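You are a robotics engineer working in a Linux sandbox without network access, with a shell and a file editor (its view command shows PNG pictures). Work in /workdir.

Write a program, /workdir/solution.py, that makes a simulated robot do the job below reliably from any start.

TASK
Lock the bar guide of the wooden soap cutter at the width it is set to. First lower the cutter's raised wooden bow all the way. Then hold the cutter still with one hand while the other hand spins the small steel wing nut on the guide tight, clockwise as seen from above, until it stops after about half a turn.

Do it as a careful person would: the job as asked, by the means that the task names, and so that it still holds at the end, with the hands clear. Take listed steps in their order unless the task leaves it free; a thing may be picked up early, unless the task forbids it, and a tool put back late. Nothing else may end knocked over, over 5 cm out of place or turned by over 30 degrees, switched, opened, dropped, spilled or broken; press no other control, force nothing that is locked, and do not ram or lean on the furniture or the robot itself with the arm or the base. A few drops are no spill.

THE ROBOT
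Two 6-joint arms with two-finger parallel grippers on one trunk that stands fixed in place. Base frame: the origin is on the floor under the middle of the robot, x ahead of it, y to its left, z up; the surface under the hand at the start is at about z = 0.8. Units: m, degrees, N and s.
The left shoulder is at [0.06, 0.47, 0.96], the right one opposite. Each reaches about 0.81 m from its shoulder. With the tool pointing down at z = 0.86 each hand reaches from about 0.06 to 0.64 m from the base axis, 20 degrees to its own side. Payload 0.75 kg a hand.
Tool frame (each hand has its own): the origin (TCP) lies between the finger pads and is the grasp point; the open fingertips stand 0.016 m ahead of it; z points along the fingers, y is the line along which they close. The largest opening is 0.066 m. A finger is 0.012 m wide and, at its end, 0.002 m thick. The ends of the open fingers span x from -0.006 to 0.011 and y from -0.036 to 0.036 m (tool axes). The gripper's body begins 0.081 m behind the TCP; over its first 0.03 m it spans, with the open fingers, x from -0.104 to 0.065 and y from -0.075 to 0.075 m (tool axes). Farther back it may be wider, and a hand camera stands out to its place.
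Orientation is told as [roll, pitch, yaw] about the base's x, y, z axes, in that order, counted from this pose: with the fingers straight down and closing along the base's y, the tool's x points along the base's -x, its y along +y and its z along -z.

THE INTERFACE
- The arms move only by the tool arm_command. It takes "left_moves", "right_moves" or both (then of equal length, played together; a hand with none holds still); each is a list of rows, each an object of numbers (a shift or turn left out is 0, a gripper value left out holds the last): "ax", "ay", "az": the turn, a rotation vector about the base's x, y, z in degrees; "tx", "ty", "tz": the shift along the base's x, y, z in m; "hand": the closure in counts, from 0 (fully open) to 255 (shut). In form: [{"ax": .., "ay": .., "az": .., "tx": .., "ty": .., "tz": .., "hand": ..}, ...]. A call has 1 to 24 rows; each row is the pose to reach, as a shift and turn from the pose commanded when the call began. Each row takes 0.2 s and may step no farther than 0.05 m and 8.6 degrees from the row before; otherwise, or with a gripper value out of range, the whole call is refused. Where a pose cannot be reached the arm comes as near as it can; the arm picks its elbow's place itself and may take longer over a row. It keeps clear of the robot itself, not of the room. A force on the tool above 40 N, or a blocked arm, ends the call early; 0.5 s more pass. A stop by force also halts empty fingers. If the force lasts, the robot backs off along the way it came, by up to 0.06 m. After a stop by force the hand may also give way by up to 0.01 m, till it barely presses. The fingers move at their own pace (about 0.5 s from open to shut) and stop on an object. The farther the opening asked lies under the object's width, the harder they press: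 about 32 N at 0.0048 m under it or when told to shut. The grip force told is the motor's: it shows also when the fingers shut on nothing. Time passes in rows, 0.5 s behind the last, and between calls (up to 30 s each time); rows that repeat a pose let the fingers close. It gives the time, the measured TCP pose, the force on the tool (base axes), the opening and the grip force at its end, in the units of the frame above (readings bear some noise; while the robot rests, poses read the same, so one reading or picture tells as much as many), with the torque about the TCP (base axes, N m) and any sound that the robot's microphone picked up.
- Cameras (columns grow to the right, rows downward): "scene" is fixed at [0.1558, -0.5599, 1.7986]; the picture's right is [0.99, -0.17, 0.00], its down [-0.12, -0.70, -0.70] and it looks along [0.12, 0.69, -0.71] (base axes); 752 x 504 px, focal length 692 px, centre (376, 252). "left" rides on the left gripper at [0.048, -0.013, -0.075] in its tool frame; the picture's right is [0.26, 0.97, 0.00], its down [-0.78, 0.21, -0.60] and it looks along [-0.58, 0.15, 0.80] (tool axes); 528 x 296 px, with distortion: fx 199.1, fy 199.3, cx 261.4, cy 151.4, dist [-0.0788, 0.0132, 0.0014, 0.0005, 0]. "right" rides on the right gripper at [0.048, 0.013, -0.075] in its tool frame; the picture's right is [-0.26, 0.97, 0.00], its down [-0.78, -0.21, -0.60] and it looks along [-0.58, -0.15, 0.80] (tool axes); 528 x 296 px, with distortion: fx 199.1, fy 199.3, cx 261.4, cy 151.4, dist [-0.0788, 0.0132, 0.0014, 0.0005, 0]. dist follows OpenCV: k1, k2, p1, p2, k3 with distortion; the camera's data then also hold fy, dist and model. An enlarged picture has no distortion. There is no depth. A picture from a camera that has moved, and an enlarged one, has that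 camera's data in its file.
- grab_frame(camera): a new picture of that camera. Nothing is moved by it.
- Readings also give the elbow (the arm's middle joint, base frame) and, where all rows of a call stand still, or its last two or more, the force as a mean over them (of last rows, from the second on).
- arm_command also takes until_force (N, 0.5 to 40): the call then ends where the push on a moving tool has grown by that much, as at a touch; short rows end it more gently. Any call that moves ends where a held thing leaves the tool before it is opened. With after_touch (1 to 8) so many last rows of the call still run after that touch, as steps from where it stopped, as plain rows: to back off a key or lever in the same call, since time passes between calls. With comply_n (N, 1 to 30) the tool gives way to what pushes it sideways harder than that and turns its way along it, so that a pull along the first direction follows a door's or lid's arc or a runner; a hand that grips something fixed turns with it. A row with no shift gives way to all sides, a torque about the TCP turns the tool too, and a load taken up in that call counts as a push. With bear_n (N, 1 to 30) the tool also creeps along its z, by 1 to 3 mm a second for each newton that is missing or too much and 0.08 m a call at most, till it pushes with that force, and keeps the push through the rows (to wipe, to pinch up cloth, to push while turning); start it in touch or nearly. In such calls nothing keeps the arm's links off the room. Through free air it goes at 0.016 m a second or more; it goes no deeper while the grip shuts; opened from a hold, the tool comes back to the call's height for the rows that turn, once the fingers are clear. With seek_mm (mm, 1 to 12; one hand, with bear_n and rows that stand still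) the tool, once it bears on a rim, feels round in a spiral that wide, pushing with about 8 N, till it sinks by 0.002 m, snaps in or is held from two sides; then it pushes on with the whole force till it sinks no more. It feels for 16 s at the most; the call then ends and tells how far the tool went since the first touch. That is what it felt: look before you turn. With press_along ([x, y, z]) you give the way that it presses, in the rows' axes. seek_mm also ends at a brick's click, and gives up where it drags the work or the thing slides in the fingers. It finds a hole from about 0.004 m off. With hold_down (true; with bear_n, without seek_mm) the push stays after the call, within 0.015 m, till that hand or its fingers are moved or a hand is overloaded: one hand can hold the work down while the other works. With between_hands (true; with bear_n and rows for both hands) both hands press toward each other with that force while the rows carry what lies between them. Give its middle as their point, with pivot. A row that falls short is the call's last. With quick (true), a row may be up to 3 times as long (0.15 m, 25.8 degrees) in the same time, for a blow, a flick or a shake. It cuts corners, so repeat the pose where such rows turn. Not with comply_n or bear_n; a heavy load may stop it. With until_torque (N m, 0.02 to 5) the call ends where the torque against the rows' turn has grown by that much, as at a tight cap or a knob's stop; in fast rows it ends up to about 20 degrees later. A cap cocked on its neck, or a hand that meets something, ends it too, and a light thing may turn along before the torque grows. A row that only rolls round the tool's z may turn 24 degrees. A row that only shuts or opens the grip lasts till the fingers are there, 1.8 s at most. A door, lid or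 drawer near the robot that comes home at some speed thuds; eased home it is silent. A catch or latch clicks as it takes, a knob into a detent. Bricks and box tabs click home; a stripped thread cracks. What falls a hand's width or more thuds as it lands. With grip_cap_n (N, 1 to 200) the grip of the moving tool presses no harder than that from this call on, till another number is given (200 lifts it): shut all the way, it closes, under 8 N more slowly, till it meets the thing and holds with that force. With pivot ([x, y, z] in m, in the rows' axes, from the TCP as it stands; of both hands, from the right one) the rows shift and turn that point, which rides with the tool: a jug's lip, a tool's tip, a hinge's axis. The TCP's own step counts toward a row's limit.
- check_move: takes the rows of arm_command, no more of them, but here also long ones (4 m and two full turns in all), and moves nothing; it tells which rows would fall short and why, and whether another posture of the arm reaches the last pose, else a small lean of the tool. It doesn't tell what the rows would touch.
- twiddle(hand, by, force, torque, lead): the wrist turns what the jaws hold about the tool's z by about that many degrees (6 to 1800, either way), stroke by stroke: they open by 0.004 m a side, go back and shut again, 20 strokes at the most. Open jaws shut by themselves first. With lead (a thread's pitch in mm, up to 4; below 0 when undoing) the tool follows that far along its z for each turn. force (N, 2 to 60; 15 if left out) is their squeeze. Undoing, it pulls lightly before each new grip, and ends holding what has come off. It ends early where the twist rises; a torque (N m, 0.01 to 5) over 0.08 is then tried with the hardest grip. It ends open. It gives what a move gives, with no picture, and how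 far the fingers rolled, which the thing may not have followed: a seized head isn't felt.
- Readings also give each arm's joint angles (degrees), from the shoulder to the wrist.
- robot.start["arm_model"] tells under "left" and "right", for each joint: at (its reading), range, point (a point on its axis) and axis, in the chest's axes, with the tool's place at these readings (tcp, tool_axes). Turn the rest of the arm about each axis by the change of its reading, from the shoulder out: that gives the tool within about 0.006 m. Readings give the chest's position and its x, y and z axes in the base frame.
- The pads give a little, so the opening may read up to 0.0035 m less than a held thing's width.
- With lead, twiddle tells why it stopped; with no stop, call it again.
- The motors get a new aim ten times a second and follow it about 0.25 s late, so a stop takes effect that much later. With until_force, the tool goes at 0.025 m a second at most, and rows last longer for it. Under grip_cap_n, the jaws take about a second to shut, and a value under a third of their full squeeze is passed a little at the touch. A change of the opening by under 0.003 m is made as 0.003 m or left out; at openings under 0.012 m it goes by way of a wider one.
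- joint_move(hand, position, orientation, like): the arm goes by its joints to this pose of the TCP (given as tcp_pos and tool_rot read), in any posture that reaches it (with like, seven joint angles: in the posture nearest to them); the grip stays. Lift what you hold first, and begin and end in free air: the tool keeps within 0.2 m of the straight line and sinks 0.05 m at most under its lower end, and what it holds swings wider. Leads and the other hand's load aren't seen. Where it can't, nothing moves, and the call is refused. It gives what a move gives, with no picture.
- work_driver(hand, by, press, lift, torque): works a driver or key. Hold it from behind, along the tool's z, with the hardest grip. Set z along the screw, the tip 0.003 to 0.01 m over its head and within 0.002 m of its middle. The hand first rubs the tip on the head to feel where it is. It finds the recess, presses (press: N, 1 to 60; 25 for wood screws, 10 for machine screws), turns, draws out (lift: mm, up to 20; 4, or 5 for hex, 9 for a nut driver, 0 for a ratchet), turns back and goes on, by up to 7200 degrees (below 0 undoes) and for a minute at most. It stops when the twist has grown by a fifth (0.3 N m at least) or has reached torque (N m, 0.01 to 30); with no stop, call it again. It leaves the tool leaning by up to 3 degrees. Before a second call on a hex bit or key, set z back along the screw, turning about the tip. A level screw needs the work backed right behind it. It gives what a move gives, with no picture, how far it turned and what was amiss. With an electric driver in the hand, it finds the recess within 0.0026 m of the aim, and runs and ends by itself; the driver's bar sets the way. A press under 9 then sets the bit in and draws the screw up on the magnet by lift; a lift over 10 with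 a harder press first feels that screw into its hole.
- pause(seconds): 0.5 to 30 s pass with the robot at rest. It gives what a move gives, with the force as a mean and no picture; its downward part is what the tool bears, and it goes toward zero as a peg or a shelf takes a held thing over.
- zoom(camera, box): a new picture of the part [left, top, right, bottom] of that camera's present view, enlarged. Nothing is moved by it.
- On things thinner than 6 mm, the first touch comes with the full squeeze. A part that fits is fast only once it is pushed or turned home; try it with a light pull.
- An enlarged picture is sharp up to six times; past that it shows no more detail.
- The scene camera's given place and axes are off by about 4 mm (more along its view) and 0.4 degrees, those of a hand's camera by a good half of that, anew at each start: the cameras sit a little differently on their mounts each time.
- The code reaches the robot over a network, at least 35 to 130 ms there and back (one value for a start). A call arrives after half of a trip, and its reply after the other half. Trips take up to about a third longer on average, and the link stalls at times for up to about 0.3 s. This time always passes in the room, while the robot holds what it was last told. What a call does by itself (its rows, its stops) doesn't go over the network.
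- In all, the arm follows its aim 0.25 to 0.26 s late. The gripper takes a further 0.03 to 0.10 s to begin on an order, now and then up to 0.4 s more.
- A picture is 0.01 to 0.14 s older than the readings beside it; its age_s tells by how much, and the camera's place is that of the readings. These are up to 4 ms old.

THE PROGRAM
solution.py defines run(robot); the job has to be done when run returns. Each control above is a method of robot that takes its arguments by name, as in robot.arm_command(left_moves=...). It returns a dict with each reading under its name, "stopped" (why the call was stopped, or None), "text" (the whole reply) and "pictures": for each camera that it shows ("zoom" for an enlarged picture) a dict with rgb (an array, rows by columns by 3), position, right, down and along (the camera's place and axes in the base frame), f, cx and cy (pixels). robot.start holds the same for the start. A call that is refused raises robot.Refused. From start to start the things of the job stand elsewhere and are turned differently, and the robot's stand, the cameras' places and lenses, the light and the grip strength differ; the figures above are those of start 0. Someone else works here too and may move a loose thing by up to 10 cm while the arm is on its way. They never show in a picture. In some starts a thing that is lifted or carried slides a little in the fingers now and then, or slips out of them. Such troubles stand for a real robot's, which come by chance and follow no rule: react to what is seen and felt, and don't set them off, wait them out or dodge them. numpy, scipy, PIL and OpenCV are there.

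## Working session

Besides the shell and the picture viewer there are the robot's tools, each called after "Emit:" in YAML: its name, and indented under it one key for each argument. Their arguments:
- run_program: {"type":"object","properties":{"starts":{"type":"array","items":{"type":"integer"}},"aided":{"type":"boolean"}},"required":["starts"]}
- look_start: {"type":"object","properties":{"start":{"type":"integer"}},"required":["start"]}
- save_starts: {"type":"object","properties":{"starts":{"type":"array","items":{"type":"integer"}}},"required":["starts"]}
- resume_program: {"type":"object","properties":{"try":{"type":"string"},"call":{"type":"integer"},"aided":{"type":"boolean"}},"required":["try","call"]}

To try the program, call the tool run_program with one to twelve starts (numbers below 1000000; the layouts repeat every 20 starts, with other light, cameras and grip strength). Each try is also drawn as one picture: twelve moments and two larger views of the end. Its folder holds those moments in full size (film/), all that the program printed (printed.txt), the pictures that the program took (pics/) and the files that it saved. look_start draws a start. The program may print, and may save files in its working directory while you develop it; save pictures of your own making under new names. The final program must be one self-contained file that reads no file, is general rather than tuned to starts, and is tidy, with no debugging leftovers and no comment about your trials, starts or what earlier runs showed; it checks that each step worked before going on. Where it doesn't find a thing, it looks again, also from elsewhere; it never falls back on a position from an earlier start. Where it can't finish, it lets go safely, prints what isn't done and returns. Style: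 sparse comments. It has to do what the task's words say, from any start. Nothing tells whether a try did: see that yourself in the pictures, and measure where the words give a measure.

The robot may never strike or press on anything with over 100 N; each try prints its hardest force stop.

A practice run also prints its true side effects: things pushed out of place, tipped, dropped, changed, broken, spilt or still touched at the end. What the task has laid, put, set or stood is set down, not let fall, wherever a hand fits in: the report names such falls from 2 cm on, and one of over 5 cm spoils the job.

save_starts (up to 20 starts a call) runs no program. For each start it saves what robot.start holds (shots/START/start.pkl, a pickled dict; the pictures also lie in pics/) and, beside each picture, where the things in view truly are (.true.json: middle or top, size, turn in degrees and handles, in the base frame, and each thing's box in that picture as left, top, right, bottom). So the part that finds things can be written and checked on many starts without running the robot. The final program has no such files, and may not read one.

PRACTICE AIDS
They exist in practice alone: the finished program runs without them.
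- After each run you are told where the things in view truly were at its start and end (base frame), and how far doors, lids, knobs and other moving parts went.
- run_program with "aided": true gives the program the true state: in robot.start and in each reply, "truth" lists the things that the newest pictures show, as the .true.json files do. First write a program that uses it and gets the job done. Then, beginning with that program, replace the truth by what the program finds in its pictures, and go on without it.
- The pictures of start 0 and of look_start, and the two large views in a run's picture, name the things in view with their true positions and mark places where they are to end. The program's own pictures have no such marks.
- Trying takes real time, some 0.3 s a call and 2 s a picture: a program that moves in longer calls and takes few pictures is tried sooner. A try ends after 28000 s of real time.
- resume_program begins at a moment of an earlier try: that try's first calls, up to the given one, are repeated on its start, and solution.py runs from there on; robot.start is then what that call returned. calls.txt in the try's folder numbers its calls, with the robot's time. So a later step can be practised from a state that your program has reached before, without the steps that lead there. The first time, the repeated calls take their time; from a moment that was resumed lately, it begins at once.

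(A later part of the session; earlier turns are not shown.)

View /workdir/runs/040_start422/film.png

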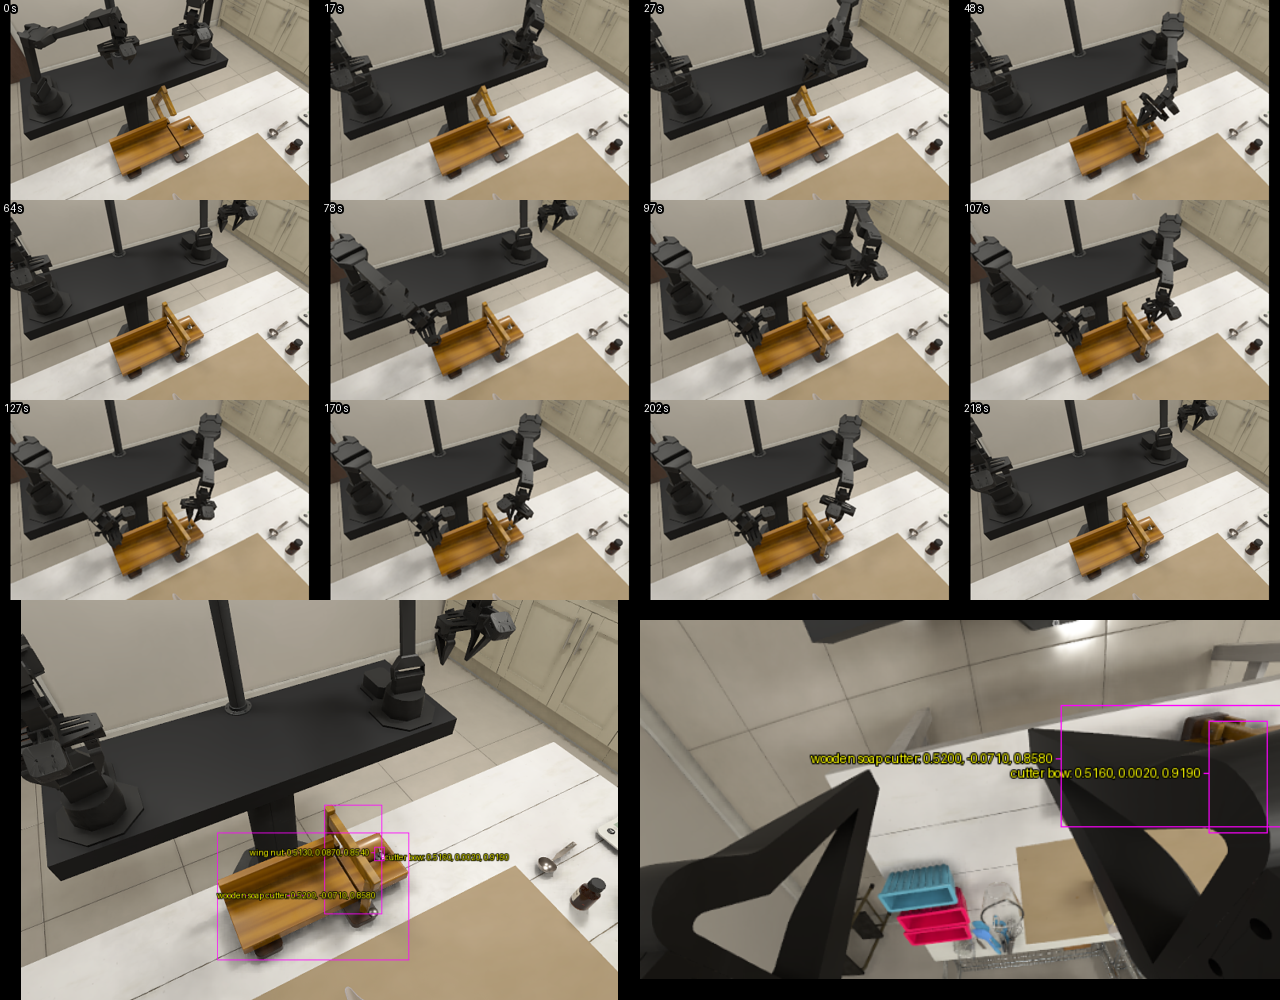

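```bash
cd /workdir; cmp solution.py dev/lib.py && cmp solution.py runs/040_start422/solution.py && cmp solution.py runs/035_start400/solution.py && echo same; cat runs/035_*/printed.txt runs/040_*/printed.txt | sort | uniq -c; diff dev/final_v1.py solution.py; grep -n "open(\|truth\|pickle\|json\|import " solution.py; python -m pyflakes solution.py 2>&1 | head; awk '{print $2, $4}' runs/040_start422/calls.txt | tail -85 | awk '{d=$1-p; p=$1; if ($2=="arm_command") printf "%.1f ", d; else if ($2=="zoom") printf "Z "}'
```

```text
same
     24 The bow is down and the wing nut is tight.
102a103,106
>     @property
>     def convincing(self):
>         return self.support > 0.5 and self.edges > 100
> 
285c289,293
<     found = best_of(fit_on_table(view, fit_on_table(view, guess)) for _, guess in guesses[:8])
---
>     fits = []
>     for _, guess in guesses:
>         fits.append(fit_on_table(view, fit_on_table(view, guess)))
>         if len(fits) >= 8 and best_of(fits).convincing:
>             break
287c295
<                    for guess in (found, hint) if guess for bow in np.linspace(0, BOW_RAISED, 7))
---
>                    for guess in (best_of(fits), hint) if guess for bow in np.linspace(0, BOW_RAISED, 7))
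389c397
<                 + [(x, y, z, 18) for x, z in ((-89, -115), (-68, -125)) for y in (-11, 11)]
---
>                 + [(x, y, z, r) for x, z, r in ((-89, -115, 25), (-68, -125, 18)) for y in (-11, 11)]
714c722
<         return found if found and found.support > 0.5 and found.edges > 100 else None
---
>         return found if found and found.convincing else None
721c729
<         if not found or found.support < 0.5 or found.edges < 100:
---
>         if not (found and found.convincing):
890c898,907
<         held, start = arm.aim, arm.roll
---
>         held, start, off_hub = arm.aim, arm.roll, min(arm.opening - 0.002, 0.007)
> 
>         def roll_to(end):
>             for _ in range(4):
>                 path = [rolled(held, a) for a in np.arange(end, arm.roll - start, -5.9)[::-1]]
>                 why = arm.play(path or [arm.aim], swing=8, until_torque=0.2) or ""
>                 if "left the tool" not in why:
>                     break
>             return why
> 
893,896c910,913
<         for _ in range(4):
<             path = [rolled(held, a) for a in np.arange(angle, arm.roll - start, -5.9)[::-1]]
<             stop = arm.play(path or [arm.aim], swing=8, until_torque=0.2) or ""
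<             if "left the tool" not in stop:
---
>         stop = ""
>         for end in np.arange(angle, 0, -60)[::-1]:
>             stop = roll_to(end)
>             if stop or arm.opening < off_hub:
2:from collections import namedtuple
3:from dataclasses import dataclass, replace
4:from itertools import product
6:import cv2
7:import numpy as np
8:from scipy.ndimage import gaussian_filter1d, map_coordinates
9:from scipy.spatial.transform import Rotation
python3.13: No module named pyflakes
94.4 2.6 4.0 3.2 Z 2.0 2.8 3.6 3.8 3.2 2.9 3.0 3.0 Z 1.9 Z 1.7 Z 1.5 Z 2.9 1.3 3.0 3.6 2.9 1.2 1.3 Z 6.3 3.1 0.8 3.0 3.4 2.7 Z 1.8 Z 1.8 Z 1.6 Z 3.1 2.8 1.2 1.3 Z 2.0 1.7 3.4 1.6 1.7 3.2 
```

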